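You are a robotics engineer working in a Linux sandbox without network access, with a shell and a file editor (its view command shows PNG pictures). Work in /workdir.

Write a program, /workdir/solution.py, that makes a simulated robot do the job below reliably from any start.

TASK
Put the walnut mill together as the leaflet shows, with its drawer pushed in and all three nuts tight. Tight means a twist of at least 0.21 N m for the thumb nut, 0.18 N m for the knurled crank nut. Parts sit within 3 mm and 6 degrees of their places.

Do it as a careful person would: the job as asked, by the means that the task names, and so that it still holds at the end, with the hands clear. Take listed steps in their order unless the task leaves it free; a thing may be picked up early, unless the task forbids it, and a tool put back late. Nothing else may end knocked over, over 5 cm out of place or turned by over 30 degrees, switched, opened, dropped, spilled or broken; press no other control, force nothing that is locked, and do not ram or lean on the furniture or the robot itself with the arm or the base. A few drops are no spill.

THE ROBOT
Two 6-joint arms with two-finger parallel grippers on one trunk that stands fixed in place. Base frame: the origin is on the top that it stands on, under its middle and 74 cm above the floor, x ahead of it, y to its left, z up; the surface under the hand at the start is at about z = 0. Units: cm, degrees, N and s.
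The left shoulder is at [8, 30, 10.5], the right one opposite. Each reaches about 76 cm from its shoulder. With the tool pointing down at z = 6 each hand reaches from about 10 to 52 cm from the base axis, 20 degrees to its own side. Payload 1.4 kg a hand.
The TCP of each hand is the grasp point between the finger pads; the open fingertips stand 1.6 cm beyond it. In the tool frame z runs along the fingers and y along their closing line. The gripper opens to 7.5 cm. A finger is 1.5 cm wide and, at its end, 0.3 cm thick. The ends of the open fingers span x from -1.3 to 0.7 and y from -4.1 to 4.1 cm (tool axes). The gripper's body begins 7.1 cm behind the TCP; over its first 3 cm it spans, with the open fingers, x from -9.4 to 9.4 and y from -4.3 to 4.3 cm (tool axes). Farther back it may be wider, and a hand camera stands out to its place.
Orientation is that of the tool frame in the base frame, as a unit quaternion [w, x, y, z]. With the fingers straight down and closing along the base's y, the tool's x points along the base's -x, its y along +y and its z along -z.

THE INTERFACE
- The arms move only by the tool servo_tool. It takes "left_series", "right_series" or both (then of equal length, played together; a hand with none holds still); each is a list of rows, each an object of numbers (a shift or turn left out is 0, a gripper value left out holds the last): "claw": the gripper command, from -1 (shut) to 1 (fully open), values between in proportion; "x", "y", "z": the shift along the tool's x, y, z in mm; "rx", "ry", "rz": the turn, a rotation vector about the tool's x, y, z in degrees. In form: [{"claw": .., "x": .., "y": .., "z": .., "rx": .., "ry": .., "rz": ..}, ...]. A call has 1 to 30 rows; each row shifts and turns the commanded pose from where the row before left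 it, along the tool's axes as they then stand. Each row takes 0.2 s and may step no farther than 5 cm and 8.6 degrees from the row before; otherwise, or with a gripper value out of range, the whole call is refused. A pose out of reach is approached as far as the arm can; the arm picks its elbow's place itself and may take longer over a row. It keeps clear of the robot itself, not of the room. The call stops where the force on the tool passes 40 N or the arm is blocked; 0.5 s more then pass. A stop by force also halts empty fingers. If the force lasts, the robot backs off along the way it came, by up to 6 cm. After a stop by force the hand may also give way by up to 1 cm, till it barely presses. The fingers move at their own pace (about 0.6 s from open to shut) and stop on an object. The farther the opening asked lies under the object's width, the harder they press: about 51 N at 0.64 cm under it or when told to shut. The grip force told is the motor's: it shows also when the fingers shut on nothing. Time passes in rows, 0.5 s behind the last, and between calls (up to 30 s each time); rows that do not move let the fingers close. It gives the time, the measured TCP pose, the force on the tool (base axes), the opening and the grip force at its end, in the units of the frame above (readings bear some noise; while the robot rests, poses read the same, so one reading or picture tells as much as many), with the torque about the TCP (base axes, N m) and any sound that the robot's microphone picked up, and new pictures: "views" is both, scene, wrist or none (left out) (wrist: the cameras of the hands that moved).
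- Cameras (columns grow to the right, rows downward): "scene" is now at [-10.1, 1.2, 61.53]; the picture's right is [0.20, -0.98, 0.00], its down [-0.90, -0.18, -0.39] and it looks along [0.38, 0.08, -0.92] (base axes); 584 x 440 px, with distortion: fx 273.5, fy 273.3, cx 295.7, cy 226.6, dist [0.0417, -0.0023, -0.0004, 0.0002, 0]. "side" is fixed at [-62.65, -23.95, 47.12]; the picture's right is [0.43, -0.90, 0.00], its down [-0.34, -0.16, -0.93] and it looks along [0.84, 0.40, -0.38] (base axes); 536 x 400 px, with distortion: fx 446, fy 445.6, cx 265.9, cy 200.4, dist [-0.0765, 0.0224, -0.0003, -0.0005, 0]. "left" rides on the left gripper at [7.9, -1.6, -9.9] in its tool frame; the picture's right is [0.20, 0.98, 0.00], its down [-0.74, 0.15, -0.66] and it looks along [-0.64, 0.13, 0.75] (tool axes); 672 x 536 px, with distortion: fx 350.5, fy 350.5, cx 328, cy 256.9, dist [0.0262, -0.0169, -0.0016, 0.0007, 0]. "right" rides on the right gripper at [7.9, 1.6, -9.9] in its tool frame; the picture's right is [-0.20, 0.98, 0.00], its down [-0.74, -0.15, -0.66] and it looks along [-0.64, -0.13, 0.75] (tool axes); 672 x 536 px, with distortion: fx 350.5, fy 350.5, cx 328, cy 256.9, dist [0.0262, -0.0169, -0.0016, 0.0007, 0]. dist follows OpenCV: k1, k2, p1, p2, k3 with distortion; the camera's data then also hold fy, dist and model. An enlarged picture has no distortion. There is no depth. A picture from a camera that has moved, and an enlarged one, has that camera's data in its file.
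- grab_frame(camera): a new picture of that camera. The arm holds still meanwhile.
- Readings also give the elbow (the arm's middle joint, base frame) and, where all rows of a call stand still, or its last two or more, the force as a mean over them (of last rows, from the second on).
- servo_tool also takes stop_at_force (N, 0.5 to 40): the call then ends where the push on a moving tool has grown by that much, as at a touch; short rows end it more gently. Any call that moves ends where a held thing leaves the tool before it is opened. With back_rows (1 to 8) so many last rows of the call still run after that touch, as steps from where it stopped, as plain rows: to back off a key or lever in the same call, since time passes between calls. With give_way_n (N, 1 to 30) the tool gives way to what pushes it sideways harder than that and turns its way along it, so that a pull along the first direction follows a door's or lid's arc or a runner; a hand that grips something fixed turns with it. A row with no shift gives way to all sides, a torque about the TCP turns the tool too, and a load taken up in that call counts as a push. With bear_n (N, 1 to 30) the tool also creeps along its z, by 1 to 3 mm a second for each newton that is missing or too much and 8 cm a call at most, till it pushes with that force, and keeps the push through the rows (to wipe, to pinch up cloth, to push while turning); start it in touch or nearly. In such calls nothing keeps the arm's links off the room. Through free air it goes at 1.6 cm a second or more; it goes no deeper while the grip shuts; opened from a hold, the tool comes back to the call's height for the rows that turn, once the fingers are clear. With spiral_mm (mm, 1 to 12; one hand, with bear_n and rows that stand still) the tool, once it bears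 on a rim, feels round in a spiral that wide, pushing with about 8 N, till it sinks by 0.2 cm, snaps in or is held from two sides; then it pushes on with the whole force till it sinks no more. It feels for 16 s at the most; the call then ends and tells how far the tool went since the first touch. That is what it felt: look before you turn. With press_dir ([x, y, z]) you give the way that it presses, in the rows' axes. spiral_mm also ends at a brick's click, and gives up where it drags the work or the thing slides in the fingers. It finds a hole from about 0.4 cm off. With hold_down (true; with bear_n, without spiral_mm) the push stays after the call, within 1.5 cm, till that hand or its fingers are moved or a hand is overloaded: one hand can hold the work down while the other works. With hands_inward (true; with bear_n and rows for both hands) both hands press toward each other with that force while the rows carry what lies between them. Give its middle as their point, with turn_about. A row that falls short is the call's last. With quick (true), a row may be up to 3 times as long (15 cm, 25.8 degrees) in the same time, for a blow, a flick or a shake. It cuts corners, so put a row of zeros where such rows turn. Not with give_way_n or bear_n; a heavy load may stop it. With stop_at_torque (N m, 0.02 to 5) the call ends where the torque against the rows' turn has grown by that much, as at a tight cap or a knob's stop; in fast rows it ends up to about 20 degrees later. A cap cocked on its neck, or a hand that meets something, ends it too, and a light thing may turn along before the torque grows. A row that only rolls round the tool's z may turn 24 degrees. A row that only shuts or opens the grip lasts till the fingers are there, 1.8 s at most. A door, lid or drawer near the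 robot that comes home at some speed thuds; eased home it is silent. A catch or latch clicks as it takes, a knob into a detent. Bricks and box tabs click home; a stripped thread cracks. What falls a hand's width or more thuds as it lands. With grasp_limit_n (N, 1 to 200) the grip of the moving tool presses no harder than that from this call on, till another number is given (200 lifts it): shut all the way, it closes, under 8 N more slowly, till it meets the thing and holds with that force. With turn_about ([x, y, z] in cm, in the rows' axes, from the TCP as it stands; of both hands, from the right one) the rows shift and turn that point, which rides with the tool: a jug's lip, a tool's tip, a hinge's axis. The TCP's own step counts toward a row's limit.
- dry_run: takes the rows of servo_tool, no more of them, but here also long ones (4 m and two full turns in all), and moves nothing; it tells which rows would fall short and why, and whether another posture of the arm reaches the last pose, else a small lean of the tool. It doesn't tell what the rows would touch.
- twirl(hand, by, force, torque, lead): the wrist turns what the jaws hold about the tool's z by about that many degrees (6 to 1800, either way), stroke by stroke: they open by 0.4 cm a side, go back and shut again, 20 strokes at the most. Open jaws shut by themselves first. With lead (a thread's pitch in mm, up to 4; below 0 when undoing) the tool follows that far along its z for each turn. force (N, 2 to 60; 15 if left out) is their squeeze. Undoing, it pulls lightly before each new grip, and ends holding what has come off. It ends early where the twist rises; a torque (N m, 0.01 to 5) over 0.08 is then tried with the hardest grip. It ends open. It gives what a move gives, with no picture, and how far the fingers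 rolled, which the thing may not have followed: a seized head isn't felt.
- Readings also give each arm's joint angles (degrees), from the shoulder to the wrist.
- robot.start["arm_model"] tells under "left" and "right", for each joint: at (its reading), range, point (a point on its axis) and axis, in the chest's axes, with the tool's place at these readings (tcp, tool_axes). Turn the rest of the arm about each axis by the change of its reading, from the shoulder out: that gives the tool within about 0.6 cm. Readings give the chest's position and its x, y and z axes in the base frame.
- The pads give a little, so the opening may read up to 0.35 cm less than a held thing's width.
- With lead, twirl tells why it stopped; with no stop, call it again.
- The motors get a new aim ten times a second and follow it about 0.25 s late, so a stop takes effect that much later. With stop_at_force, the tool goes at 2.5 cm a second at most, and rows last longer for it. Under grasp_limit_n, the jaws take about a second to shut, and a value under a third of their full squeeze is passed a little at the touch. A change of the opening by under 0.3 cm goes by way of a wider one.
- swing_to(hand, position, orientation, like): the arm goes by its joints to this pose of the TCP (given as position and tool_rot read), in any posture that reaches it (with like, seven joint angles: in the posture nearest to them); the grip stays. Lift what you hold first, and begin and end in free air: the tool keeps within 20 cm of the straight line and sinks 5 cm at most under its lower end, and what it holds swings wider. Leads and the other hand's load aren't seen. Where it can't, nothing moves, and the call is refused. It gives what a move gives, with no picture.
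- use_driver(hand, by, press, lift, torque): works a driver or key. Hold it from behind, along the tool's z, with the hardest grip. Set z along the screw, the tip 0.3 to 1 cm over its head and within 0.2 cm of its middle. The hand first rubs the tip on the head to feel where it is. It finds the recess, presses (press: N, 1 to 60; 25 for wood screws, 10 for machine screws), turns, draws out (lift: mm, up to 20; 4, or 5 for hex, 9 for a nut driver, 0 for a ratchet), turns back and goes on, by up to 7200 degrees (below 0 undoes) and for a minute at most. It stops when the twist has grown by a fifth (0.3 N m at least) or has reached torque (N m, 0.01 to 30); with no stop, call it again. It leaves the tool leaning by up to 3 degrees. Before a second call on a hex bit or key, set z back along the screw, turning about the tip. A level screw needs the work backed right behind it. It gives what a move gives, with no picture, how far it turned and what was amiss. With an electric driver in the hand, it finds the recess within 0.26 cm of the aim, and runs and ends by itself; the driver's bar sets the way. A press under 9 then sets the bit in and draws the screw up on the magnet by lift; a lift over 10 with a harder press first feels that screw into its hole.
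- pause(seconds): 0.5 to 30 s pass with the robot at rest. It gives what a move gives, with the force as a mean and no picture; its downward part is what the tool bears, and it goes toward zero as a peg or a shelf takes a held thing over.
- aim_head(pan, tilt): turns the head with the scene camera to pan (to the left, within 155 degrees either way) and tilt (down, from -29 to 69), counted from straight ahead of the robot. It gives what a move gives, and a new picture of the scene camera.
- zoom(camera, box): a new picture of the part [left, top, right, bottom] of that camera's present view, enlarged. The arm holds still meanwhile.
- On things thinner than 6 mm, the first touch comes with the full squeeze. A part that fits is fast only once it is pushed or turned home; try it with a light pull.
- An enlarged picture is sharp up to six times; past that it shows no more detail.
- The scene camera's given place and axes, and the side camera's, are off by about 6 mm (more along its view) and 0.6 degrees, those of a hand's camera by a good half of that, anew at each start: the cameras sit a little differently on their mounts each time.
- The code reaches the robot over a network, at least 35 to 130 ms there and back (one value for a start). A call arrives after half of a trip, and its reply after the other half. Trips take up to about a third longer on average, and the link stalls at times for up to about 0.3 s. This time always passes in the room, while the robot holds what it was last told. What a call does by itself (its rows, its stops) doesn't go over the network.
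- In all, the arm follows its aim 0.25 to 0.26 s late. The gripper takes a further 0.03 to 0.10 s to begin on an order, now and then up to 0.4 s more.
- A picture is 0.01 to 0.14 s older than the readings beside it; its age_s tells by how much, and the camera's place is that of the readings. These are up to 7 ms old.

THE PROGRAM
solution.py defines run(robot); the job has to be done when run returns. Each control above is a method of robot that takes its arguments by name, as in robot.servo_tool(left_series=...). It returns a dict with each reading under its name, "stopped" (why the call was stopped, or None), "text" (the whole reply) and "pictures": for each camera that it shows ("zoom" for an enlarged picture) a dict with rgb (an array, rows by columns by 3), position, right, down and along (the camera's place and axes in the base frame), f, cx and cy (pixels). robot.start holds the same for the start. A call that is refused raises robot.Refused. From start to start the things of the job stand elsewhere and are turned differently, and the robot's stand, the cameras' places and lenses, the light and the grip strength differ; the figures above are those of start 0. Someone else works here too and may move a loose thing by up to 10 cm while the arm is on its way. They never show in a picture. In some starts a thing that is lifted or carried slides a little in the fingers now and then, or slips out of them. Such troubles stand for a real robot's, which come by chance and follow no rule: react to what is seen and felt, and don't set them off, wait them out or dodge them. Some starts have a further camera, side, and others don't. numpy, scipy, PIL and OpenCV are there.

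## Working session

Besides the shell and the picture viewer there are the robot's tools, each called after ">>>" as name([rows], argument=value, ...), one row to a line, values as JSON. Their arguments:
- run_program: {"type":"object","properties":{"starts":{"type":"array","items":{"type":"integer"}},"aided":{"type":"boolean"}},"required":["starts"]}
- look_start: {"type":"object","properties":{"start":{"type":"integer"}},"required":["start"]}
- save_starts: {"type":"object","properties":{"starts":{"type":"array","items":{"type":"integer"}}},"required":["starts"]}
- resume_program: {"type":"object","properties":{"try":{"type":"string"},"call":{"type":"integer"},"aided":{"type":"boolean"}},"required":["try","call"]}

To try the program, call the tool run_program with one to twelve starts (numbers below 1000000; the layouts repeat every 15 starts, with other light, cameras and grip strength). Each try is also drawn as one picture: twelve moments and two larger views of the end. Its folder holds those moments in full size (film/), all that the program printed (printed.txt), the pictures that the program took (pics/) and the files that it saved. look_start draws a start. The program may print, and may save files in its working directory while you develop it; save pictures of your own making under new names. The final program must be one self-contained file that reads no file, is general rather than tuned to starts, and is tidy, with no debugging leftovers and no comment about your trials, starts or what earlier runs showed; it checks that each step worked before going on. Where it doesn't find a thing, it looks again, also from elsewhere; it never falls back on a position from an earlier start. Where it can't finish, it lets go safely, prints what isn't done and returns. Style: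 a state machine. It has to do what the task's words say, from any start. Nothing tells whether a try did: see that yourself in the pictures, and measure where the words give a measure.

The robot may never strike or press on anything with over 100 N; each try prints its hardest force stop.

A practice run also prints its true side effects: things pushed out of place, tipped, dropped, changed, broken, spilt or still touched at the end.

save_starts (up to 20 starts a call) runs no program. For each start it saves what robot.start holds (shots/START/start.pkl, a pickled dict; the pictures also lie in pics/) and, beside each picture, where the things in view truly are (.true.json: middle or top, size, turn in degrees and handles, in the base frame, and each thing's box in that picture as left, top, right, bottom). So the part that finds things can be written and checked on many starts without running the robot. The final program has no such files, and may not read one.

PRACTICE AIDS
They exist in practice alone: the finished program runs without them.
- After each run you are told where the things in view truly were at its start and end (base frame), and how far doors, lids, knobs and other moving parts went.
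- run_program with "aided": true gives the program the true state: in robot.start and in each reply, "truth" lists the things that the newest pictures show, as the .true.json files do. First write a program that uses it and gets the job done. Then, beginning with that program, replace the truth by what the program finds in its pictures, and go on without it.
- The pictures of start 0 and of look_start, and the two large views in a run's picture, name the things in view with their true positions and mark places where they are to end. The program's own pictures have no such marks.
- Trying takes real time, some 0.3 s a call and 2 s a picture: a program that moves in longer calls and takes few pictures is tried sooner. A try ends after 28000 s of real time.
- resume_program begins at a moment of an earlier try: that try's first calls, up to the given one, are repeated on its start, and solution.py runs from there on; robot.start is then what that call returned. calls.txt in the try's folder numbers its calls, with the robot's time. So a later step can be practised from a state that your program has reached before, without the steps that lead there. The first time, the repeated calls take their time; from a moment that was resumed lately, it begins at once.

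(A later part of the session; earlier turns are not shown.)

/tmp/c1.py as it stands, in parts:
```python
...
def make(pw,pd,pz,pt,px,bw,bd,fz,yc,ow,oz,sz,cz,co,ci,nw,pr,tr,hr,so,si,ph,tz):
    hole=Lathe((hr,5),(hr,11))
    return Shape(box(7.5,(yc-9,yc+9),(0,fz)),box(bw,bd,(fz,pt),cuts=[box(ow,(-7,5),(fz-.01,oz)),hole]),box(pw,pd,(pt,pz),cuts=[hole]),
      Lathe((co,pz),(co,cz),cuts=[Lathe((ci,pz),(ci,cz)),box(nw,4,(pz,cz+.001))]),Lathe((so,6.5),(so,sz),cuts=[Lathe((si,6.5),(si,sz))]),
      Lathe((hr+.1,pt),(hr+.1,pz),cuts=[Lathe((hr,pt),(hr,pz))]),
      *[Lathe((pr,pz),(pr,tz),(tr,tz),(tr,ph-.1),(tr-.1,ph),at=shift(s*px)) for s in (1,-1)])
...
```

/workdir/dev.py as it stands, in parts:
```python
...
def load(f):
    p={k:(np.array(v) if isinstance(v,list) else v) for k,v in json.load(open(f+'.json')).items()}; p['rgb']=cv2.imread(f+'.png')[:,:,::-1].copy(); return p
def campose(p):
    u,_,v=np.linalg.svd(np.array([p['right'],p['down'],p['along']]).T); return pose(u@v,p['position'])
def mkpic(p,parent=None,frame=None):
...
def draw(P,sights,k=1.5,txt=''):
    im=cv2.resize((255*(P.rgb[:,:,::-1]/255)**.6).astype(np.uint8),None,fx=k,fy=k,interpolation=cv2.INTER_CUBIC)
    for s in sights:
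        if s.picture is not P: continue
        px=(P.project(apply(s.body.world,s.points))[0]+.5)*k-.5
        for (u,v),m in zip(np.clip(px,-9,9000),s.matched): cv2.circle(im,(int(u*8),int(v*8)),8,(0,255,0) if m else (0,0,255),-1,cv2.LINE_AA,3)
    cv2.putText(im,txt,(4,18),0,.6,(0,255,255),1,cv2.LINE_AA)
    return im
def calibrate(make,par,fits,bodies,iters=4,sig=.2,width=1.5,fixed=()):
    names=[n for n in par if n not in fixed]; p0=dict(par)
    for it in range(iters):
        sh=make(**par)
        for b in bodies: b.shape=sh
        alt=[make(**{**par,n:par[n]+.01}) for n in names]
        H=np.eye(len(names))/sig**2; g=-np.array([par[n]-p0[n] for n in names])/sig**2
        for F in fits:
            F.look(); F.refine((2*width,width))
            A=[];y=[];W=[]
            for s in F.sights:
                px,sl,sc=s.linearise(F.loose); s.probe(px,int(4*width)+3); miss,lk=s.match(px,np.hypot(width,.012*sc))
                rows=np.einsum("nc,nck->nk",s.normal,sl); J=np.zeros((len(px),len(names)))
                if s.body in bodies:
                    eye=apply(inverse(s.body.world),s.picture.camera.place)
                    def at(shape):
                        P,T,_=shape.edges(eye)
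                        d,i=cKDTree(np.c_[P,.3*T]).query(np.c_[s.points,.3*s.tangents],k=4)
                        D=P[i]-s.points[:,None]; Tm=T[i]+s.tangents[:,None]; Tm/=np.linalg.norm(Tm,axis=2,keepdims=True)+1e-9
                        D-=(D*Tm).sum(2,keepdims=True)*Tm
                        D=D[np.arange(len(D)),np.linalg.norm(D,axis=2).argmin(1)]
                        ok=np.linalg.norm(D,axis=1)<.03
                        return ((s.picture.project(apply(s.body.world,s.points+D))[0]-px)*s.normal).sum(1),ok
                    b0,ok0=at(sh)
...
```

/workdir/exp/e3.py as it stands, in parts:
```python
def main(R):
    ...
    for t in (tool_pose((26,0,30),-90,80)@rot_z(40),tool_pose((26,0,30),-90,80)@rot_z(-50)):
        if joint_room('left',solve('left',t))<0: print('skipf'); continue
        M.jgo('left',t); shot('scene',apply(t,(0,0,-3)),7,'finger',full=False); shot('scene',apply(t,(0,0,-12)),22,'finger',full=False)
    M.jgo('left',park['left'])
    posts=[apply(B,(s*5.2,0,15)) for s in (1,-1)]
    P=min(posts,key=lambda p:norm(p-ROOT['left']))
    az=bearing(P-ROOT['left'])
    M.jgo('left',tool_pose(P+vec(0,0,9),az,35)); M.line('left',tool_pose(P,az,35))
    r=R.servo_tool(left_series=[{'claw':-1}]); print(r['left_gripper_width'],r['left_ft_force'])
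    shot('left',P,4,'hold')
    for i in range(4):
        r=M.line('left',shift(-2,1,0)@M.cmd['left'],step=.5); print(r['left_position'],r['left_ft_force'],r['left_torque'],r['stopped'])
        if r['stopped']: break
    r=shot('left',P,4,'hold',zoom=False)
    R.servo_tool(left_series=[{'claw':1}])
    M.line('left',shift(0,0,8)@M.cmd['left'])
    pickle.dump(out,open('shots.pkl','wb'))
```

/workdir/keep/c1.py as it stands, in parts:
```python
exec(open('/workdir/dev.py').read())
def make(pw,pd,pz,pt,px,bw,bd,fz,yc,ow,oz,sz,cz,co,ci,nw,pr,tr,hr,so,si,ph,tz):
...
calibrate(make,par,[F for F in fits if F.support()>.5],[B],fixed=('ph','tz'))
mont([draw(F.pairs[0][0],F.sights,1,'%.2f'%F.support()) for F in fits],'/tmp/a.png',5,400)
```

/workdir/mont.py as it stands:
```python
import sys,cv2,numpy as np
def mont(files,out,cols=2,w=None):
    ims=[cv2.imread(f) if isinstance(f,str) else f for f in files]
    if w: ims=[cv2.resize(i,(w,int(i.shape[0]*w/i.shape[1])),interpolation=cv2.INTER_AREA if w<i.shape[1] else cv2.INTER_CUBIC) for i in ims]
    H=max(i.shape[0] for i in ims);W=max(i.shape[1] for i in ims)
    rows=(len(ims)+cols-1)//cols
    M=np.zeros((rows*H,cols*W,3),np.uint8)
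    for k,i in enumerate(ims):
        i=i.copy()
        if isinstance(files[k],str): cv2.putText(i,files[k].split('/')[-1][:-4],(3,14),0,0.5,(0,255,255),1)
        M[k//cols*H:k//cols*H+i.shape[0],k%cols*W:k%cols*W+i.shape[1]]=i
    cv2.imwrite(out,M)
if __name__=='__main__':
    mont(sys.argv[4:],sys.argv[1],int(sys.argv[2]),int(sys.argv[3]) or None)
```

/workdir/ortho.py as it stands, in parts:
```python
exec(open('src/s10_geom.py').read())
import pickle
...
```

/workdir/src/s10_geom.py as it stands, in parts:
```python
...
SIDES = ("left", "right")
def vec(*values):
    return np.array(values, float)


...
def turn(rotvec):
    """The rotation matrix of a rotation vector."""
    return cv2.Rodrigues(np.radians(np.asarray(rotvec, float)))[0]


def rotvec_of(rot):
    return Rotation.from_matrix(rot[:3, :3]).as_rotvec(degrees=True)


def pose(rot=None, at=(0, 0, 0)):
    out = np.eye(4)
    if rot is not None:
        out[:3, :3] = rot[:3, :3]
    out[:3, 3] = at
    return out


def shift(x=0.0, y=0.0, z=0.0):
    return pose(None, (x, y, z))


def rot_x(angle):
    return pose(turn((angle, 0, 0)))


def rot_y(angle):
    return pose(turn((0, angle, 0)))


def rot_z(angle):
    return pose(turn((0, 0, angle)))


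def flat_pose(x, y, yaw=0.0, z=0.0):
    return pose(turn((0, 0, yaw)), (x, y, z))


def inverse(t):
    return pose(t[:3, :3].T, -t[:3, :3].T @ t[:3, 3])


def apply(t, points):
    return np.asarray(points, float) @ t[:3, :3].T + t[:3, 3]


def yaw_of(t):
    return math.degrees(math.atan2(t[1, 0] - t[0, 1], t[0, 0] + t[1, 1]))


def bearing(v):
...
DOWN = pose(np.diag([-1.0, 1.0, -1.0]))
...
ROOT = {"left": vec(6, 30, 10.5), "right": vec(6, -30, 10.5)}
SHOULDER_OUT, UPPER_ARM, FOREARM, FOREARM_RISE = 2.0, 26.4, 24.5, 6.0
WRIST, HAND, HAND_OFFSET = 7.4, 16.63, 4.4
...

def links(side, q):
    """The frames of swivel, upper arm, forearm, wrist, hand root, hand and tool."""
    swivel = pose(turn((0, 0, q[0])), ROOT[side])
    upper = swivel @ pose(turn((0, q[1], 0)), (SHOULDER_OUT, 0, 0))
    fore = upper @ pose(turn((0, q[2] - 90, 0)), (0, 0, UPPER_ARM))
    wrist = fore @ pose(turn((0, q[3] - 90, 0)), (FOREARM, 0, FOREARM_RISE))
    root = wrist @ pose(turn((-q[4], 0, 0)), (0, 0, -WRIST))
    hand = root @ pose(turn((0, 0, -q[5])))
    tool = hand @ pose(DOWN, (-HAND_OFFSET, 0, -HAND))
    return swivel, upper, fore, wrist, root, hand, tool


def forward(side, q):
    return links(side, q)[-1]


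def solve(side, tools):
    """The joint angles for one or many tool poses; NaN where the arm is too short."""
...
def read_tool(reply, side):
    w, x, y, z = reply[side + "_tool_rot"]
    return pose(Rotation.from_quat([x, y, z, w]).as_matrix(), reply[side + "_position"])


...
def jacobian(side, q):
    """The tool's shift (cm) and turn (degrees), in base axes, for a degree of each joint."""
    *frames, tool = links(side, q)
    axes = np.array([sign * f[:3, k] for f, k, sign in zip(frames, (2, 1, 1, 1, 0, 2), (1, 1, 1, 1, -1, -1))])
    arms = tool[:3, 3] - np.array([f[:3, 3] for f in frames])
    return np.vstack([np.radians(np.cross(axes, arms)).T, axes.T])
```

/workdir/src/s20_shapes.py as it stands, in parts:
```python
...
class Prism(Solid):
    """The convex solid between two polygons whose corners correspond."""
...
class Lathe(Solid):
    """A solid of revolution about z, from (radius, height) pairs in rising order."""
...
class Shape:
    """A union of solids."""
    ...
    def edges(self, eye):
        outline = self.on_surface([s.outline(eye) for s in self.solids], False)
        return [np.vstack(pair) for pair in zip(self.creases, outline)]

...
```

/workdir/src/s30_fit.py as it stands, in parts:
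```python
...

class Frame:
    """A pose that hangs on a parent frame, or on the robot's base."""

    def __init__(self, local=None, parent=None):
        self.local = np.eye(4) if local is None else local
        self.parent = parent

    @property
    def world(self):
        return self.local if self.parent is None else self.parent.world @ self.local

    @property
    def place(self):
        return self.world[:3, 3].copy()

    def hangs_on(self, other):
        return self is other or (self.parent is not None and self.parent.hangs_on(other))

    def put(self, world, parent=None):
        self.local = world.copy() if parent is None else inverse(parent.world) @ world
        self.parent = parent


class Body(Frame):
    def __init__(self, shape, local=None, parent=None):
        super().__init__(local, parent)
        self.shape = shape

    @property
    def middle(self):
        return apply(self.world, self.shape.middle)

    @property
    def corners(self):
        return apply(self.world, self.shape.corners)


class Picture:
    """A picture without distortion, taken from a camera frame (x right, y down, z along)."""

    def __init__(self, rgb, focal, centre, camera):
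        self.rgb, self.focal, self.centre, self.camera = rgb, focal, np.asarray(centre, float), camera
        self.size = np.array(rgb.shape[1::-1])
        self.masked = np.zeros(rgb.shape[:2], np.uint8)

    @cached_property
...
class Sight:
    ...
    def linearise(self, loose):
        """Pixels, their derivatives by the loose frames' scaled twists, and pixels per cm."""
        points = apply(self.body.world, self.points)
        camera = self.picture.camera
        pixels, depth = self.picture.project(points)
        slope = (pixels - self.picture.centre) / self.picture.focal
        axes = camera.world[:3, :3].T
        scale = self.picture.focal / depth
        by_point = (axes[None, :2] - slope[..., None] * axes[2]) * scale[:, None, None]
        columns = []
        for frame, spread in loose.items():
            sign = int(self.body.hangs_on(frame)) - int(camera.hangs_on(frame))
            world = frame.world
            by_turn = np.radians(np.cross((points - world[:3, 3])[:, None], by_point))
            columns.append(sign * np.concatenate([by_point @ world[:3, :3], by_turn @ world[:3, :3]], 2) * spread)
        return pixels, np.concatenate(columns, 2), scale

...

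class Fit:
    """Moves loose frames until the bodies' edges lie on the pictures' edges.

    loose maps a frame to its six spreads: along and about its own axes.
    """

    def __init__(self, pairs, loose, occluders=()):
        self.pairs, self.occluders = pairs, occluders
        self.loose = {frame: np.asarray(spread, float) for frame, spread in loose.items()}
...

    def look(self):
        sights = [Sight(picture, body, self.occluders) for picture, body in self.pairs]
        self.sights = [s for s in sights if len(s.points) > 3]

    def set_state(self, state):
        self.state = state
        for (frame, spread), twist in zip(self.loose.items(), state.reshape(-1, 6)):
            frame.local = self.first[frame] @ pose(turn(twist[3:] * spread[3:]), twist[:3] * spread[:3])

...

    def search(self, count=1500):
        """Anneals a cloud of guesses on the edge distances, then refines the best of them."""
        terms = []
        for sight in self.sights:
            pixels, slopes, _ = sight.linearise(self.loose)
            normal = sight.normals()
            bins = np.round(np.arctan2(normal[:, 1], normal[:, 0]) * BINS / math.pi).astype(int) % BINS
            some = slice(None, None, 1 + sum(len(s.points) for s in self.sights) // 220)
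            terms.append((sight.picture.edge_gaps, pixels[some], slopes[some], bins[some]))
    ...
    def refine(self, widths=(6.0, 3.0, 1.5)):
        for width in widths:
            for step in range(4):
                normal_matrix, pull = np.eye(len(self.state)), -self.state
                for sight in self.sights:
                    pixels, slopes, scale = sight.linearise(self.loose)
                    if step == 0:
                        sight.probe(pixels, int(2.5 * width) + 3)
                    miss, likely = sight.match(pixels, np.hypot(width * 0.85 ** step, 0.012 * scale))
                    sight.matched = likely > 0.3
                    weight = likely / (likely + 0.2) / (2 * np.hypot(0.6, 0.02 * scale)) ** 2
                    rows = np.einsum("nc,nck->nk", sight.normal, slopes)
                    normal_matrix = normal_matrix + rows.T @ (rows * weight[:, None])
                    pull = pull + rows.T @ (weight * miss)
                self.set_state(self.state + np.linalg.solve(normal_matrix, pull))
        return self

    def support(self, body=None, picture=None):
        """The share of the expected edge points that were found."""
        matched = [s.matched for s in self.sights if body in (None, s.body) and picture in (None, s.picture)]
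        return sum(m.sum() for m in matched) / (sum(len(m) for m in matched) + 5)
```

```bash
cd /workdir && git init -q 2>/dev/null; python3 - <<'EOF'
import re
p='src/s10_geom.py'; s=open(p).read()
a=s.index('def pose(rot'); b=s.index('def yaw_of')
s=s[:a]+'''def pose(rot=None, at=(0, 0, 0)):
    out = np.eye(4)
    if rot is not None:
        out[:3, :3] = rot[:3, :3]
    out[:3, 3] = at
    return out


def shift(x=0.0, y=0.0, z=0.0):
    return pose(None, (x, y, z))


def moved(poses, by):
    """One or many poses, shifted along the base's axes."""
    out = np.array(poses)
    out[..., :3, 3] += by
    return out


def hinge(axis, angle):
    """Poses turned about a coordinate axis by one or many angles."""
    out = np.zeros(np.shape(angle) + (4, 4)) + np.eye(4)
    i, j = (axis + 1) % 3, (axis + 2) % 3
    out[..., i, i] = out[..., j, j] = np.cos(np.radians(angle))
    out[..., j, i] = np.sin(np.radians(angle))
    out[..., i, j] = -out[..., j, i]
    return out


def rot_x(angle):
    return hinge(0, angle)


def rot_y(angle):
    return hinge(1, angle)


def rot_z(angle):
    return hinge(2, angle)


def flat_pose(x, y, yaw=0.0, z=0.0):
    return shift(x, y, z) @ rot_z(yaw)


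def twisted(twist):
    """The pose of six numbers: a shift and a rotation vector."""
    return pose(turn(twist[3:]), twist[:3])


def twist_of(t):
    return vec(*t[:3, 3], *rotvec_of(t))


def twist_map(t):
    """Takes a small twist of a frame to the twist of the pose t that hangs on it."""
    out = np.kron(np.eye(2), t[:3, :3].T)
    out[:3, 3:] = np.radians(t[:3, :3].T @ np.cross(np.eye(3), t[:3, 3]).T)
    return out


def inverse(t):
    return np.linalg.inv(t)


def apply(t, points):
    """Points moved by one pose, or by each of many."""
    turned = np.asarray(points, float) @ np.swapaxes(t[..., :3, :3], -1, -2)
    return turned + (t[:3, 3] if t.ndim == 2 else t[..., None, :3, 3])


'''+s[b:]
a=s.index('def links('); b=s.index('def forward(')
s=s[:a]+'''def links(side, q):
    """For one or many postures, the frames of swivel, upper arm, forearm, wrist, hand root, hand and tool."""
    q = np.moveaxis(np.asarray(q, float), -1, 0)
    swivel = shift(*ROOT[side]) @ rot_z(q[0])
    upper = swivel @ moved(rot_y(q[1]), (SHOULDER_OUT, 0, 0))
    fore = upper @ moved(rot_y(q[2] - 90), (0, 0, UPPER_ARM))
    wrist = fore @ moved(rot_y(q[3] - 90), (FOREARM, 0, FOREARM_RISE))
    root = wrist @ moved(rot_x(-q[4]), (0, 0, -WRIST))
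    hand = root @ rot_z(-q[5])
    tool = hand @ pose(DOWN, (-HAND_OFFSET, 0, -HAND))
    return swivel, upper, fore, wrist, root, hand, tool


'''+s[b:]
open(p,'w').write(s)

p='src/s30_fit.py'; s=open(p).read()
a=s.index('class Frame:'); b=s.index('class Picture:')
s=s[:a]+'''class Frame:
    """A pose that hangs on a parent frame, or on the robot's base, with the covariance of its twist."""

    def __init__(self, local=None, parent=None):
        self.local = np.eye(4) if local is None else local
        self.parent = parent
        self.doubt = np.zeros((6, 6))

    @property
    def world(self):
        return self.local if self.parent is None else self.parent.world @ self.local

    @property
    def place(self):
        return self.world[:3, 3].copy()

    def hangs_on(self, other):
        return self is other or (self.parent is not None and self.parent.hangs_on(other))

    def put(self, world, parent=None):
        self.local = world.copy() if parent is None else inverse(parent.world) @ world
        self.parent = parent
        self.doubt = np.zeros((6, 6))
        return self

    def loosen(self, along, about, axes=None):
        """Adds doubt: so much along and about its own axes, or those of a given pose."""
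        spread = np.diag(np.r_[np.broadcast_to(along, 3), np.broadcast_to(about, 3)])
        if axes is not None:
            spread = twist_map(inverse(axes) @ self.world) @ spread
        self.doubt = self.doubt + spread @ spread.T
        return self

    def loosen_flat(self, along, about):
        """Adds the doubt of a thing that may have slid on the table."""
        return self.loosen((along, along, 0), (0, 0, about), shift(*self.place))


class Body(Frame):
    def __init__(self, shape, local=None, parent=None):
        super().__init__(local, parent)
        self.shape = shape

    @property
    def middle(self):
        return apply(self.world, self.shape.middle)

    @property
    def corners(self):
        return apply(self.world, self.shape.corners)

    def distance(self, points):
        return self.shape.distance(apply(inverse(self.world), points))


'''+s[b:]
s=s.replace("by_turn @ world[:3, :3]], 2) * spread)","by_turn @ world[:3, :3]], 2) @ spread)")
a=s.index('class Fit:'); b=s.index('    def look(self):')
s=s[:a]+'''def root_of(covariance):
    values, axes = np.linalg.eigh(covariance)
    return axes * np.sqrt(np.maximum(values, 0))


class Fit:
    """Moves loose frames, within their doubt, until the bodies' edges lie on the pictures' edges."""

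    def __init__(self, pairs, loose, occluders=()):
        self.pairs, self.occluders = pairs, occluders
        self.loose = {frame: root_of(frame.doubt) for frame in loose}
        self.first = {frame: frame.local.copy() for frame in loose}
        self.state = np.zeros(6 * len(self.loose))
        self.firmness = np.eye(len(self.state))
        self.look()

'''+s[b:]
s=s.replace("frame.local = self.first[frame] @ pose(turn(twist[3:] * spread[3:]), twist[:3] * spread[:3])","frame.local = self.first[frame] @ twisted(spread @ twist)")
s=s.replace('''    def search(self, count=1500):''','''    def accept(self):
        """Leaves the frames with the doubt that remains."""
        covariance = np.linalg.inv(self.firmness)
        for k, (frame, spread) in enumerate(self.loose.items()):
            frame.doubt = spread @ covariance[6 * k:6 * k + 6, 6 * k:6 * k + 6] @ spread.T
        return self

    def search(self, count=1500):''')
s=s.replace("normal_matrix, pull = np.eye","self.firmness, pull = np.eye").replace("normal_matrix = normal_matrix + rows","self.firmness += rows").replace("np.linalg.solve(normal_matrix, pull)","np.linalg.solve(self.firmness, pull)")
open(p,'w').write(s)
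EOF
cat > src/s25_parts.py <<'EOF'


# ----------------------------------------------------------------------------
# The mill's parts. Each has its origin on its axis, at its lower end; the front is toward -y.
# ----------------------------------------------------------------------------

POSTS = (5.4, -5.4)


def rod(radius, low, high, **more):
    return Lathe((radius, low), (radius, high), **more)


def nut_shape(radius, bore, colour):
    return Shape(Lathe((0.92, 0), (0.92, 0.5), (radius, 0.5), (radius, 1.4), cuts=[rod(bore, 0, 1.4)], colour=colour))


BASE = Shape(
    box(7.5, (-11.55, 6.45), (0, 1.5), colour="red wood"),
    box(6.25, 6.0, (1.5, 9.0), cuts=[box(4.6, (-7, 5), (1.49, 6.0)), rod(2.1, 5, 9.1)], colour="red wood"),
    box(6.9, 6.5, (9.0, 9.6), cuts=[rod(2.0, 9.0, 9.6)], colour="green"),
    rod(3.52, 9.6, 10.4, cuts=[rod(2.72, 9.6, 10.4), box(0.49, 4, (9.6, 10.401))], colour="green"),
    rod(0.87, 6.2, 7.6, cuts=[rod(0.45, 6.4, 7.6)], colour="brass"),
    *[Lathe((0.4, 9.6), (0.4, 18.7), (0.3, 18.8), at=shift(x), colour="steel") for x in POSTS])
DRAWER = Shape(
    box(4.4, (-3.8, 6.65), (0, 3.95), cuts=[box(4.05, (-3.45, 6.3), (0.3, 3.95))], colour="pale wood"),
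    box(5.2, (-4.6, -3.8), (0, 4.5), colour="red wood"),
    Lathe((0.9, -6.65), (0.9, -5.75), (0.4, -5.75), (0.4, -4.6), at=shift(z=2.4) @ rot_x(-90), colour="brass"))
RING = Shape(
    rod(2.6, 0, 2, cuts=[rod(1.85, 0, 2)], colour="iron"),
    *[box(0.39, reach, (0, 0.8), colour="iron") for reach in ((2.5, 3.3), (-3.3, -2.5))])
SPINDLE = Shape(
    Lathe((0.4, 0), (0.4, 3.1), (1.65, 3.1), (0.85, 5.5), (0.6, 5.5), (0.6, 12.6), colour="steel"),
    box(0.4, 0.4, (12.6, 13.3), colour="steel"),
    rod(0.3, 13.3, 14.9, colour="steel"))
HOPPER = Shape(Lathe((3.3, 0), (3.3, 1.2), (3.1, 1.2), (4.3, 4.2), (4.3, 5.4), colour="cream",
                     cuts=[Lathe((2.68, 0), (2.68, 1.2), (4.0, 4.2), (4.0, 5.4))]))
BRIDGE = Shape(box(6.8, 1.5, (0, 1), cuts=[rod(0.96, 0, 1), *[rod(0.48, 0, 1, at=shift(x)) for x in POSTS]],
                   colour="green"))
BUSHING = Shape(Lathe((0.87, 0), (0.87, 1), (1.3, 1), (1.3, 2.1), cuts=[rod(0.65, 0, 2.1)], colour="brass"))
CRANK = Shape(
    rod(1.3, 0, 0.8, cuts=[box(0.43, 0.43, (0, 0.8))], colour="green"),
    box((0.9, 9.3), 0.82, (0, 0.7), colour="green"),
    Lathe((0.6, 0.7), (1.26, 2.15), (1.26, 3.75), (0.8, 4.4), at=shift(8.25), colour="pale wood"))
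THUMB_NUT = nut_shape(1.48, 0.48, "black")
CRANK_NUT = nut_shape(1.27, 0.385, "steel")
EOF
cat > keep/c3.py <<'EOF'
exec(open('/workdir/dev.py').read())
def one(s,a0,a1,a2,b0,b1,b2,t0,t1,t2,i0,i1,i2,z0,z1,z2,c0,c1,c2,j1,j2):
    secs=[(z0,a0,b0,c0,i0,i0,t0),(z1,a1,b1,c1,i1,j1,t1),(z2,a2,b2,c2,i2,j2,t2)]
    P=[[(a,s*i,z),(b,s*j,z),(b,s*t,z),(c,s*t,z)] for z,a,b,c,i,j,t in secs]
    return Shape(Prism(P[0],P[1]),Prism(P[1],P[2]))
par=dict(a0=.6,a1=.6,a2=.3,c0=.6,c1=.6,c2=.4,b0=-.55,b1=-2.9,b2=-6.8,t0=.3,t1=.85,t2=2.6,i0=0,i1=.1,i2=.6,j1=.1,j2=.5,z0=1.6,z1=-.9,z2=-4.6)
fits=[]; SP=[.2,.2,.35,.3,.3,.3]; Bs=[]; sh={k:one(k,**par) for k in (1,-1)}
for n in (11,26,41,56):
    S=pickle.load(open(f'runs/011_start{n}/shots.pkl','rb'))
    for s in SIDES:
        cam=None; pairs=[]
        for tag,side,r,p in S:
            if tag!='fingers' or side!=s or r[s+'_gripper_width']<1: continue
            cam=cam or Frame(inverse(read_tool(r,s))@campose(p)).loosen(SP[:3],SP[3:])
            P=mkpic(p,frame=cam); P.masked[int(P.centre[1]+P.focal*.27):]=1
            for k in (1,-1):
                B=Body(sh[k],shift(y=k*r[s+'_gripper_width']/2)); B.key=k; Bs.append(B); pairs.append((P,B))
        fits.append(Fit(pairs,[cam]).search())
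print([r['left_gripper_width'] for t,s,r,p in S[:10:2]])
for n in range(15):
    for s in SIDES:
        try: _,_,r,p=pickle.load(open(f'runs/009_start{n}/shots.pkl','rb'))[SIDES.index(s)]
        except FileNotFoundError: continue
        cam=Frame(inverse(read_tool(r,s))@campose(p)).loosen(SP[:3],SP[3:]); P=mkpic(p,frame=cam); P.masked[int(P.centre[1]+P.focal*.27):]=1; pairs=[]
        for k in (1,-1):
            B=Body(sh[k],shift(y=k*r[s+'_gripper_width']/2)); B.key=k; Bs.append(B); pairs.append((P,B))
        fits.append(Fit(pairs,[cam]).search())
for k in range(3): calibrate(one,par,fits,Bs,iters=3,width=max(1.5,3-1.5*k),sig=.4,fixed=('z2',))
X=np.array([twist_of(inverse(F.first[c])@c.local) for F in fits for c in F.loose]); print(X[::2].mean(0),X[1::2].mean(0),X.std(0),np.array([F.support() for F in fits]))
print(X[:8])
ims=[draw(F.pairs[k][0],F.sights,.9) for F in fits[2:4] for k in (0,2,4)]
mont(ims,'/tmp/a.png',3)
EOF
python3 - <<'EOF'
s=open('/workdir/dev.py').read()
s=s.replace("""        sh=make(**par)
        for b in bodies: b.shape=sh
        alt=[make(**{**par,n:par[n]+.01}) for n in names]
""","""        keys={(b.key,) if hasattr(b,'key') else () for b in bodies}; kof=lambda b:(b.key,) if hasattr(b,'key') else ()
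        SH={k:make(*k,**par) for k in keys}; ALT={k:[make(*k,**{**par,n:par[n]+.01}) for n in names] for k in keys}
        for b in bodies: b.shape=SH[kof(b)]
""").replace("                    eye=apply(inverse(s.body.world),s.picture.camera.place)\n","                    eye=apply(inverse(s.body.world),s.picture.camera.place); sh=SH[kof(s.body)]; alt=ALT[kof(s.body)]\n")
open('/workdir/dev.py','w').write(s)
EOF
time python3 keep/c3.py
```

```text
[7.49, 5.29, 2.59, 0.79, 0.0]
a0=0.434(12), a1=0.488(14), a2=0.247(16), c0=0.448(15), c1=0.383(14), c2=0.322(17), b0=-0.732(16), b1=-3.065(20), b2=-6.865(179), t0=0.267(6), t1=0.766(7), t2=2.423(10), i0=-0.028(3), i1=0.043(4), i2=0.441(6), j1=0.061(4), j2=0.433(33), z0=1.775(12), z1=-0.781(16)
a0=0.431(21), a1=0.472(19), a2=0.411(23), c0=0.449(22), c1=0.423(20), c2=0.419(24), b0=-0.730(23), b1=-3.073(20), b2=-6.631(179), t0=0.279(6), t1=0.759(7), t2=2.370(11), i0=-0.016(3), i1=0.063(4), i2=0.340(6), j1=0.066(4), j2=0.387(32), z0=1.891(17), z1=-0.727(16)
a0=0.361(12), a1=0.381(13), a2=0.342(15), c0=0.364(15), c1=0.332(13), c2=0.320(18), b0=-0.795(16), b1=-3.191(20), b2=-6.392(184), t0=0.283(6), t1=0.754(7), t2=2.374(10), i0=-0.022(3), i1=0.065(4), i2=0.331(5), j1=0.075(4), j2=0.341(32), z0=1.854(11), z1=-0.709(15)
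[-0.02 -0.2   0.34  0.    0.05  0.16] [ 0.03 -0.11  0.21  0.01  0.03 -0.14] [0.19 0.17 0.41 0.15 0.19 0.23] [0.91 0.83 0.94 0.86 0.91 0.82 0.91 0.88 0.82 0.84 0.9  0.95 0.97 0.91 0.95 0.78 0.88 0.92 0.93 0.82 0.93 0.83 0.94 0.86 0.73 0.89 0.91 0.83 0.95 0.94 0.94 0.79]
[[-0.18 -0.28  0.47 -0.28  0.06  0.23]
 [ 0.16 -0.29  0.25  0.13 -0.2   0.05]
 [ 0.35 -0.65 -0.07 -0.08  0.35  0.25]
 [ 0.24 -0.43 -0.09  0.15  0.55  0.08]
 [-0.09 -0.18  0.89  0.05 -0.2  -0.18]
 [ 0.18 -0.11  0.08 -0.18 -0.15  0.05]
 [ 0.08 -0.11  0.73 -0.02 -0.    0.26]
 [ 0.03 -0.09  0.77 -0.02  0.27  0.03]]
real	0m16.659s
user	0m19.136s
sys	0m0.520s
```

View /tmp/a.png

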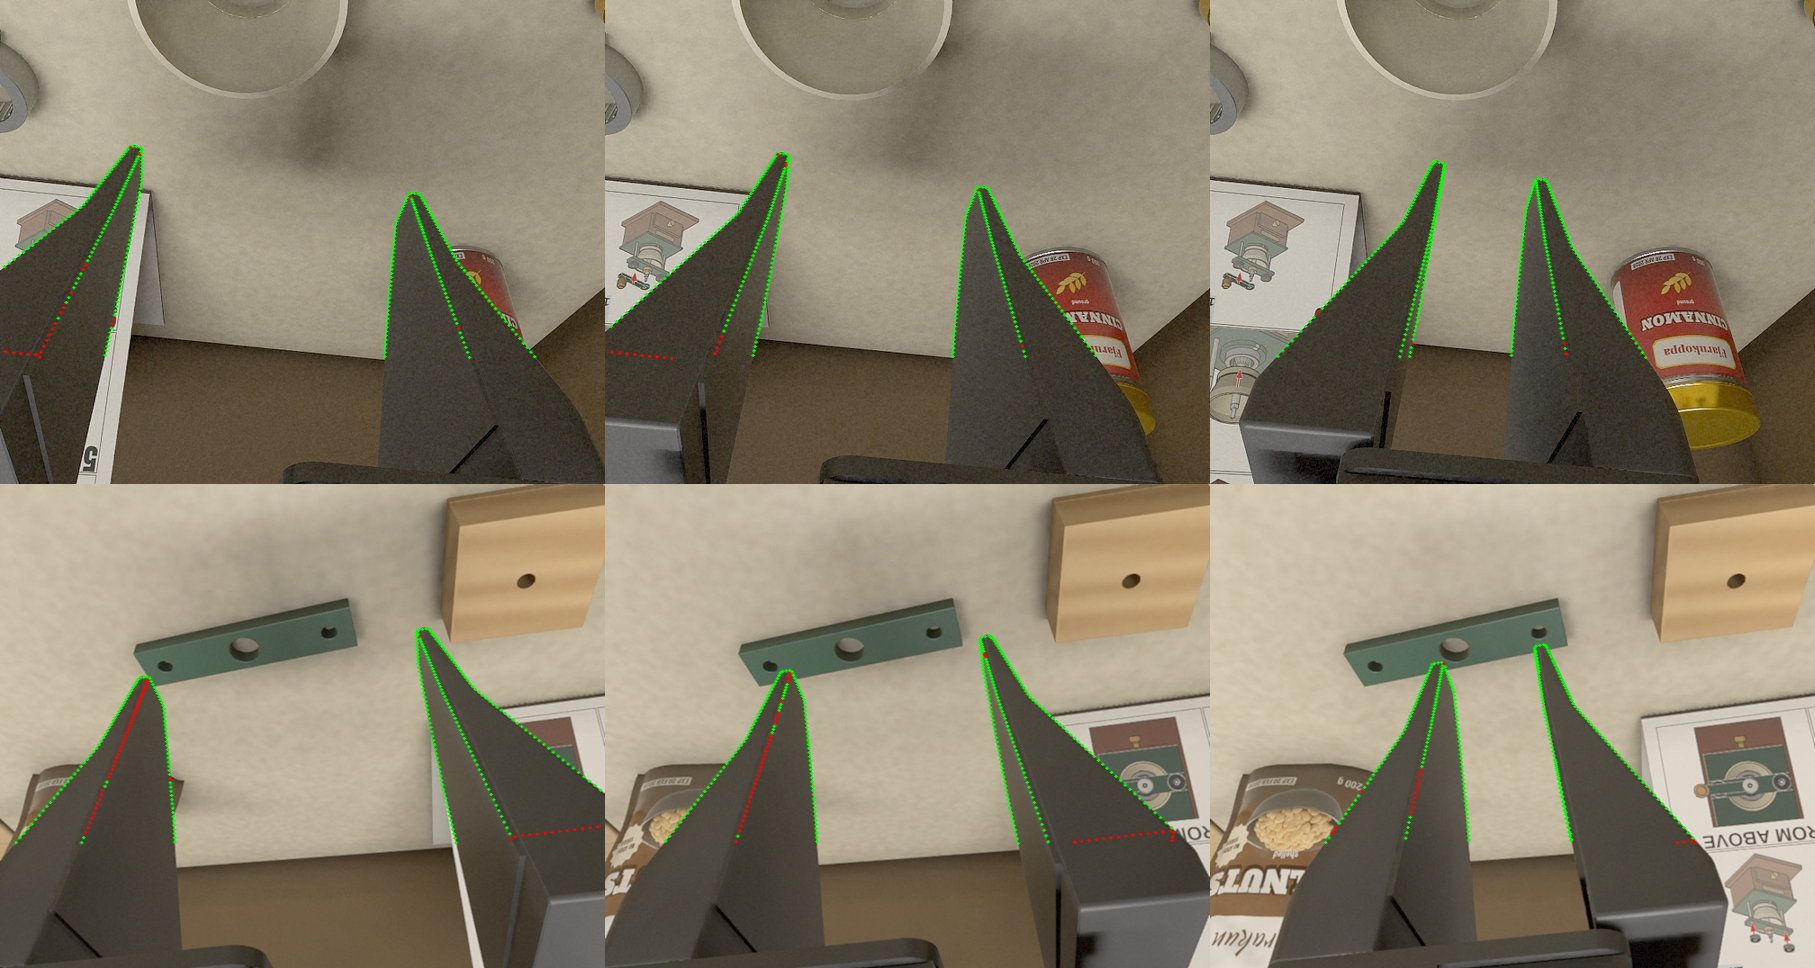

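```bash
cd /workdir && cat > keep/c4.py <<'EOF'
exec(open('/workdir/dev.py').read())
def finger(s):
    P=[[(a,s*i,z),(b,s*i,z),(b,s*t,z),(a,s*t,z)] for z,a,b,i,t in [(1.6,.46,-.7,-.02,.28),(-.96,.46,-3.09,.07,.75),(-6.3,.43,-7.5,.43,2.97)]]
    return Shape(Prism(P[0],P[1]),Prism(P[1],P[2]))
FS={k:finger(k) for k in (1,-1)}; PALM=Shape(box((-9.4,1),6.8,(-12,-6)))
D={};ims=[]
for n in (11,26,41,56):
    S=pickle.load(open(f'runs/011_start{n}/shots.pkl','rb'))
    B=Body(BASE,flat_pose(18.8,-11.2,-86)@shift(y=2.55))
    for s in SIDES:
        cam=None; pairs=[]; H=Frame(); D[n,s]=[]
        for tag,side,r,p in S:
            if tag!='fingers' or side!=s or r[s+'_gripper_width']<1: continue
            cam=cam or Frame(inverse(read_tool(r,s))@campose(p),H).loosen((.2,.2,.4),.25)
            P=mkpic(p,frame=cam); P.masked[int(P.centre[1]+P.focal*.27):]=1
            pairs+=[(P,Body(FS[k],shift(y=k*r[s+'_gripper_width']/2),H)) for k in FS]
        Fit(pairs,[cam]).search()
        occ=[b for _,b in pairs[:2]]+[Body(PALM,None,H)]
        for tag,side,r,p in S:
            if tag!='base' or side!=s: continue
            H.put(read_tool(r,s)).loosen(1,2.5); P=mkpic(p,frame=cam)
            F=Fit([(P,B)],[H],occ).search().accept()
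            if F.support()>.45: D[n,s].append((solve(s,read_tool(r,s)),H.local.copy(),H.doubt.copy()))
            if n==26 and len(ims)<12 and (s=='right' or len(ims)<6): ims.append(draw(P,F.sights,.67,'%.2f'%F.support()))
        E=np.array([twist_of(inverse(forward(s,q))@T) for q,T,C in D[n,s]]); print(n,s,len(E),E.mean(0),E.std(0),np.sqrt(np.median([np.diag(C) for q,T,C in D[n,s]],0)))
pickle.dump(D,open('keep/armerr.pkl','wb')); mont(ims,'/tmp/a.png',4)
EOF
time python3 keep/c4.py
```

```text
11 left 16 [-0.5  -0.86 -0.26 -1.84 -2.1   2.1 ] [0.3  0.32 0.2  0.55 0.83 0.55] [0.04 0.03 0.05 0.1  0.13 0.1 ]
11 right 16 [ 0.18 -0.04 -0.45  1.5  -0.22 -2.57] [0.14 0.09 0.05 0.51 0.87 0.21] [0.04 0.03 0.04 0.11 0.12 0.11]
26 left 16 [-0.52 -0.85 -0.24 -1.88 -2.08  1.99] [0.3  0.31 0.21 0.57 0.84 0.52] [0.04 0.03 0.05 0.1  0.13 0.11]
26 right 16 [ 0.18 -0.04 -0.43  1.52 -0.24 -2.54] [0.14 0.08 0.06 0.5  0.88 0.18] [0.04 0.03 0.04 0.11 0.13 0.11]
41 left 16 [-0.52 -0.86 -0.29 -1.79 -2.09  2.07] [0.3  0.31 0.21 0.59 0.82 0.55] [0.04 0.03 0.05 0.1  0.13 0.1 ]
41 right 16 [ 0.17 -0.05 -0.46  1.51 -0.39 -2.53] [0.13 0.1  0.05 0.5  0.86 0.22] [0.04 0.03 0.04 0.11 0.13 0.11]
56 left 16 [-0.51 -0.86 -0.32 -1.82 -2.05  2.05] [0.31 0.31 0.22 0.62 0.81 0.54] [0.04 0.03 0.05 0.1  0.13 0.1 ]
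56 right 16 [ 0.16 -0.06 -0.4   1.44 -0.29 -2.56] [0.14 0.08 0.05 0.47 0.83 0.23] [0.03 0.03 0.04 0.11 0.11 0.11]
real	0m12.154s
user	0m23.121s
sys	0m0.643s
```

View /tmp/a.png

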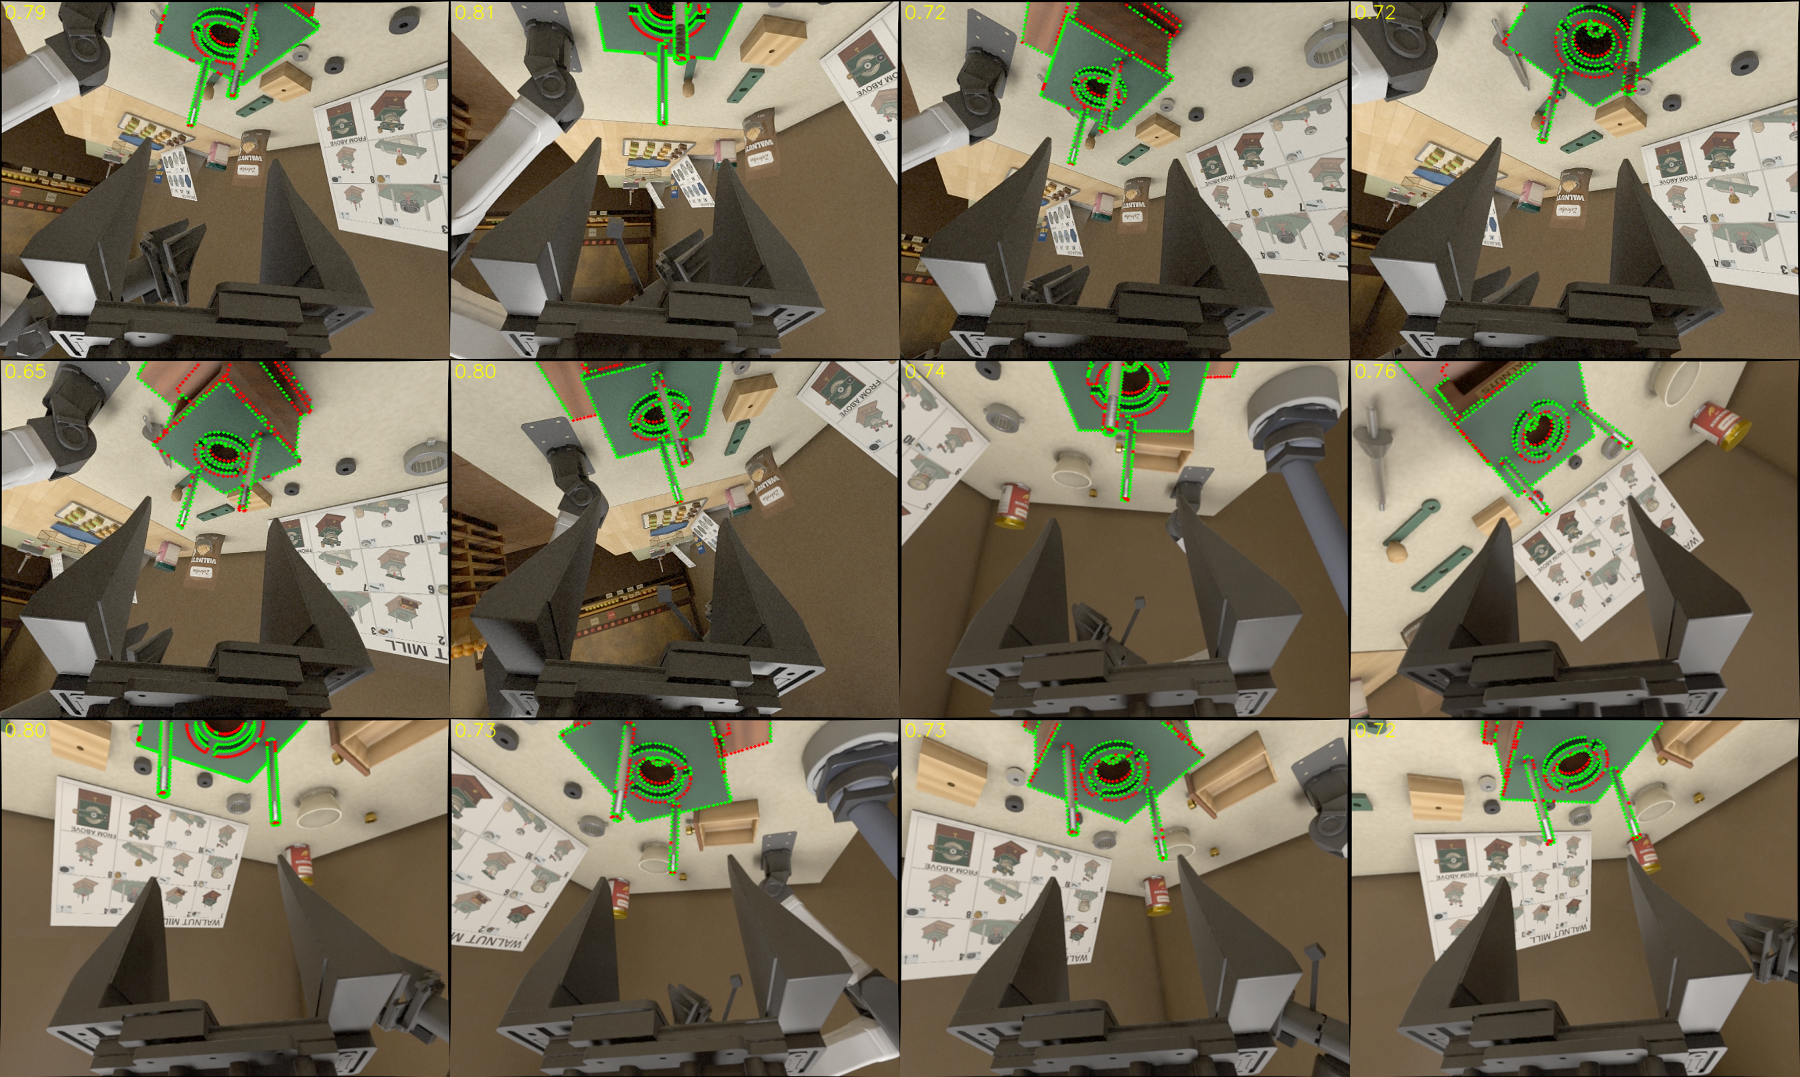

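```bash
cd /workdir && cat > keep/c5.py <<'EOF'
exec(open('/workdir/dev.py').read())
from scipy.optimize import minimize
from scipy.linalg import block_diag
D=pickle.load(open('keep/armerr.pkl','rb'))
def feats(s,q):
    L=links(s,q); T=L[-1]; J=np.kron(np.eye(2),T[:3,:3].T)@jacobian(s,q)
    Jw=jacobian(s,q); out={}
    M=twist_map(inverse(shift(*ROOT[s]))@T); out['stand_t']=M[:,:3]; out['stand_r']=M[:,3:]
    out['tool_t']=np.eye(6)[:,:3]; out['tool_r']=twist_map(shift(-8,0,10))[:,3:]
    out['off_a']=J[:,:3]; out['off_w']=J[:,3:]
    out['sin']=np.c_[J*np.sin(np.radians(q)),J*np.cos(np.radians(q))]
    out['sin3']=np.c_[J*np.sin(3*np.radians(q)),J*np.cos(3*np.radians(q))]
    out['sag']=J*Jw[2]/.35
    Ms=[twist_map(inverse(f)@T) for f in L[:5]]
    out['link_t']=np.hstack([m[:,:3] for m in Ms]); out['link_r']=np.hstack([m[:,3:] for m in Ms])
    return out,J
sets=[]
for s in SIDES:
    Q=np.mean([[q for q,T,C in D[n,s]] for n in (11,26,41,56)],0)
    EE=np.array([[twist_of(inverse(forward(s,q))@T) for q,T,C in D[n,s]] for n in (11,26,41,56)]); E=EE.mean(0)
    R=EE-E; R-=R.mean(1,keepdims=True); print(s,'scatter between starts',R.std((0,1)))
    C=np.mean([[C for q,T,C in D[n,s]] for n in (11,26,41,56)],0)
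    F=[feats(s,q) for q in Q]; K={k:(lambda H:H@H.T)(np.vstack([f[k] for f,J in F])) for k in F[0][0]}
    K['noise']=block_diag(*C)
    for j in range(6): K['play%d'%j]=block_diag(*[np.outer(J[:,j],J[:,j]) for f,J in F])
    sets.append((K,E.ravel(),Q))
names=list(sets[0][0])
def nll(x):
    t=0
    for K,y,Q in sets:
        A=sum(np.exp(2*v)*K[n] for n,v in zip(names,x)); t+=y@np.linalg.solve(A,y)+np.linalg.slogdet(A)[1]
    return t
r=minimize(nll,np.log(.3)*np.ones(len(names)),bounds=[(-6,2)]*len(names)); print({n:round(float(np.exp(v)),2) for n,v in zip(names,r.x)})
for K,y,Q in sets:
    A=sum(np.exp(2*v)*K[n] for n,v in zip(names,r.x)); res=[]
    for i in range(1,16):
        res.append(y[6*i:6*i+6]-A[6*i:6*i+6,:6*i]@np.linalg.solve(A[:6*i,:6*i],y[:6*i]))
    print(np.array(res)[:,:3].T, np.array(res)[5:].std(0))
EOF
time python3 keep/c5.py
```

```text
left scatter between starts [0.02 0.02 0.03 0.05 0.09 0.05]
right scatter between starts [0.02 0.02 0.02 0.07 0.07 0.06]
{'stand_t': 0.66, 'stand_r': 0.73, 'tool_t': 0.23, 'tool_r': 0.2, 'off_a': 1.14, 'off_w': 1.33, 'sin': 0.0, 'sin3': 0.07, 'sag': 0.93, 'link_t': 0.38, 'link_r': 0.27, 'noise': 0.95, 'play0': 0.08, 'play1': 0.0, 'play2': 0.04, 'play3': 0.0, 'play4': 0.0, 'play5': 0.0}
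[[-0.02 -0.04 -0.15  0.26  0.   -0.07 -0.01  0.01  0.03  0.03 -0.04 -0.03  0.01  0.03 -0.02]
 [ 0.07 -0.05 -0.28 -0.11 -0.03 -0.14  0.04 -0.07 -0.02  0.06 -0.06  0.02 -0.1   0.01 -0.  ]
 [ 0.25  0.09  0.05  0.24 -0.12 -0.    0.03 -0.02  0.05 -0.01 -0.03 -0.1   0.1  -0.01 -0.  ]] [0.03 0.06 0.05 0.11 0.1  0.11]
[[ 0.7  -0.15  0.01 -0.01  0.08 -0.03  0.02 -0.02 -0.02 -0.05 -0.   -0.06 -0.05 -0.03  0.08]
 [ 0.22  0.16  0.07 -0.01  0.02  0.05  0.06 -0.   -0.02  0.03  0.01  0.05  0.03  0.02 -0.05]
 [-0.23 -0.04  0.04  0.06  0.01 -0.01 -0.01 -0.02  0.03 -0.   -0.03 -0.   -0.05  0.01  0.05]] [0.04 0.03 0.03 0.08 0.14 0.13]
real	0m1.142s
user	0m1.800s
sys	0m0.055s
```

```bash
cd /workdir && ls shots/*/pics/*side.png | head -20 | tr '\n' ' '; python3 mont.py /tmp/a.png 3 600 $(ls shots/*/pics/*side.png | head -3); grep -h -i -E "short|clear" runs/00[2-8]*/calls.txt runs/00[2-8]*/printed.txt | cut -c1-250 | head -5; python3 - <<'EOF'
import pickle,glob,re
S=set()
for f in glob.glob('/workdir/runs/*/log.pkl'):
    for n,k,r,t in pickle.load(open(f,'rb')):
        for l in r.get('text','').split('\n'):
            if not l.startswith(('left_','right_','clock','chest','head','left joints','right joints')): S.add(n+': '+re.sub(r'-?[\d.]+','#',l)[:170])
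print('\n'.join(sorted(S)[:30]))
EOF
```

```text
shots/0/pics/000_side.png shots/1/pics/000_side.png shots/10/pics/000_side.png shots/11/pics/000_side.png shots/12/pics/000_side.png shots/13/pics/000_side.png shots/14/pics/000_side.png shots/2/pics/000_side.png shots/3/pics/000_side.png shots/4/pics/000_side.png shots/5/pics/000_side.png shots/6/pics/000_side.png shots/7/pics/000_side.png shots/8/pics/000_side.png shots/9/pics/000_side.png {'stopped': None, 'text': 'left hand would fall short: row 4, 5, 6, 7, 8, 9, 10, 11, 12, 13, 14, 15 (row 4: joint 4 at its end (1 is at the shoulder); short by 0.9 cm and 0.0 degrees; no clear posture reaches the last pose from here; it does with the
dry_run: left hand would fall short: row #, #, #, #, #, #, #, #, #, #, #, # (row #: joint # at its end (# is at the shoulder); short by # cm and # degrees; no clear posture reache
grab_frame: taken
zoom: # times; it has an f, cx and cy of its own
```

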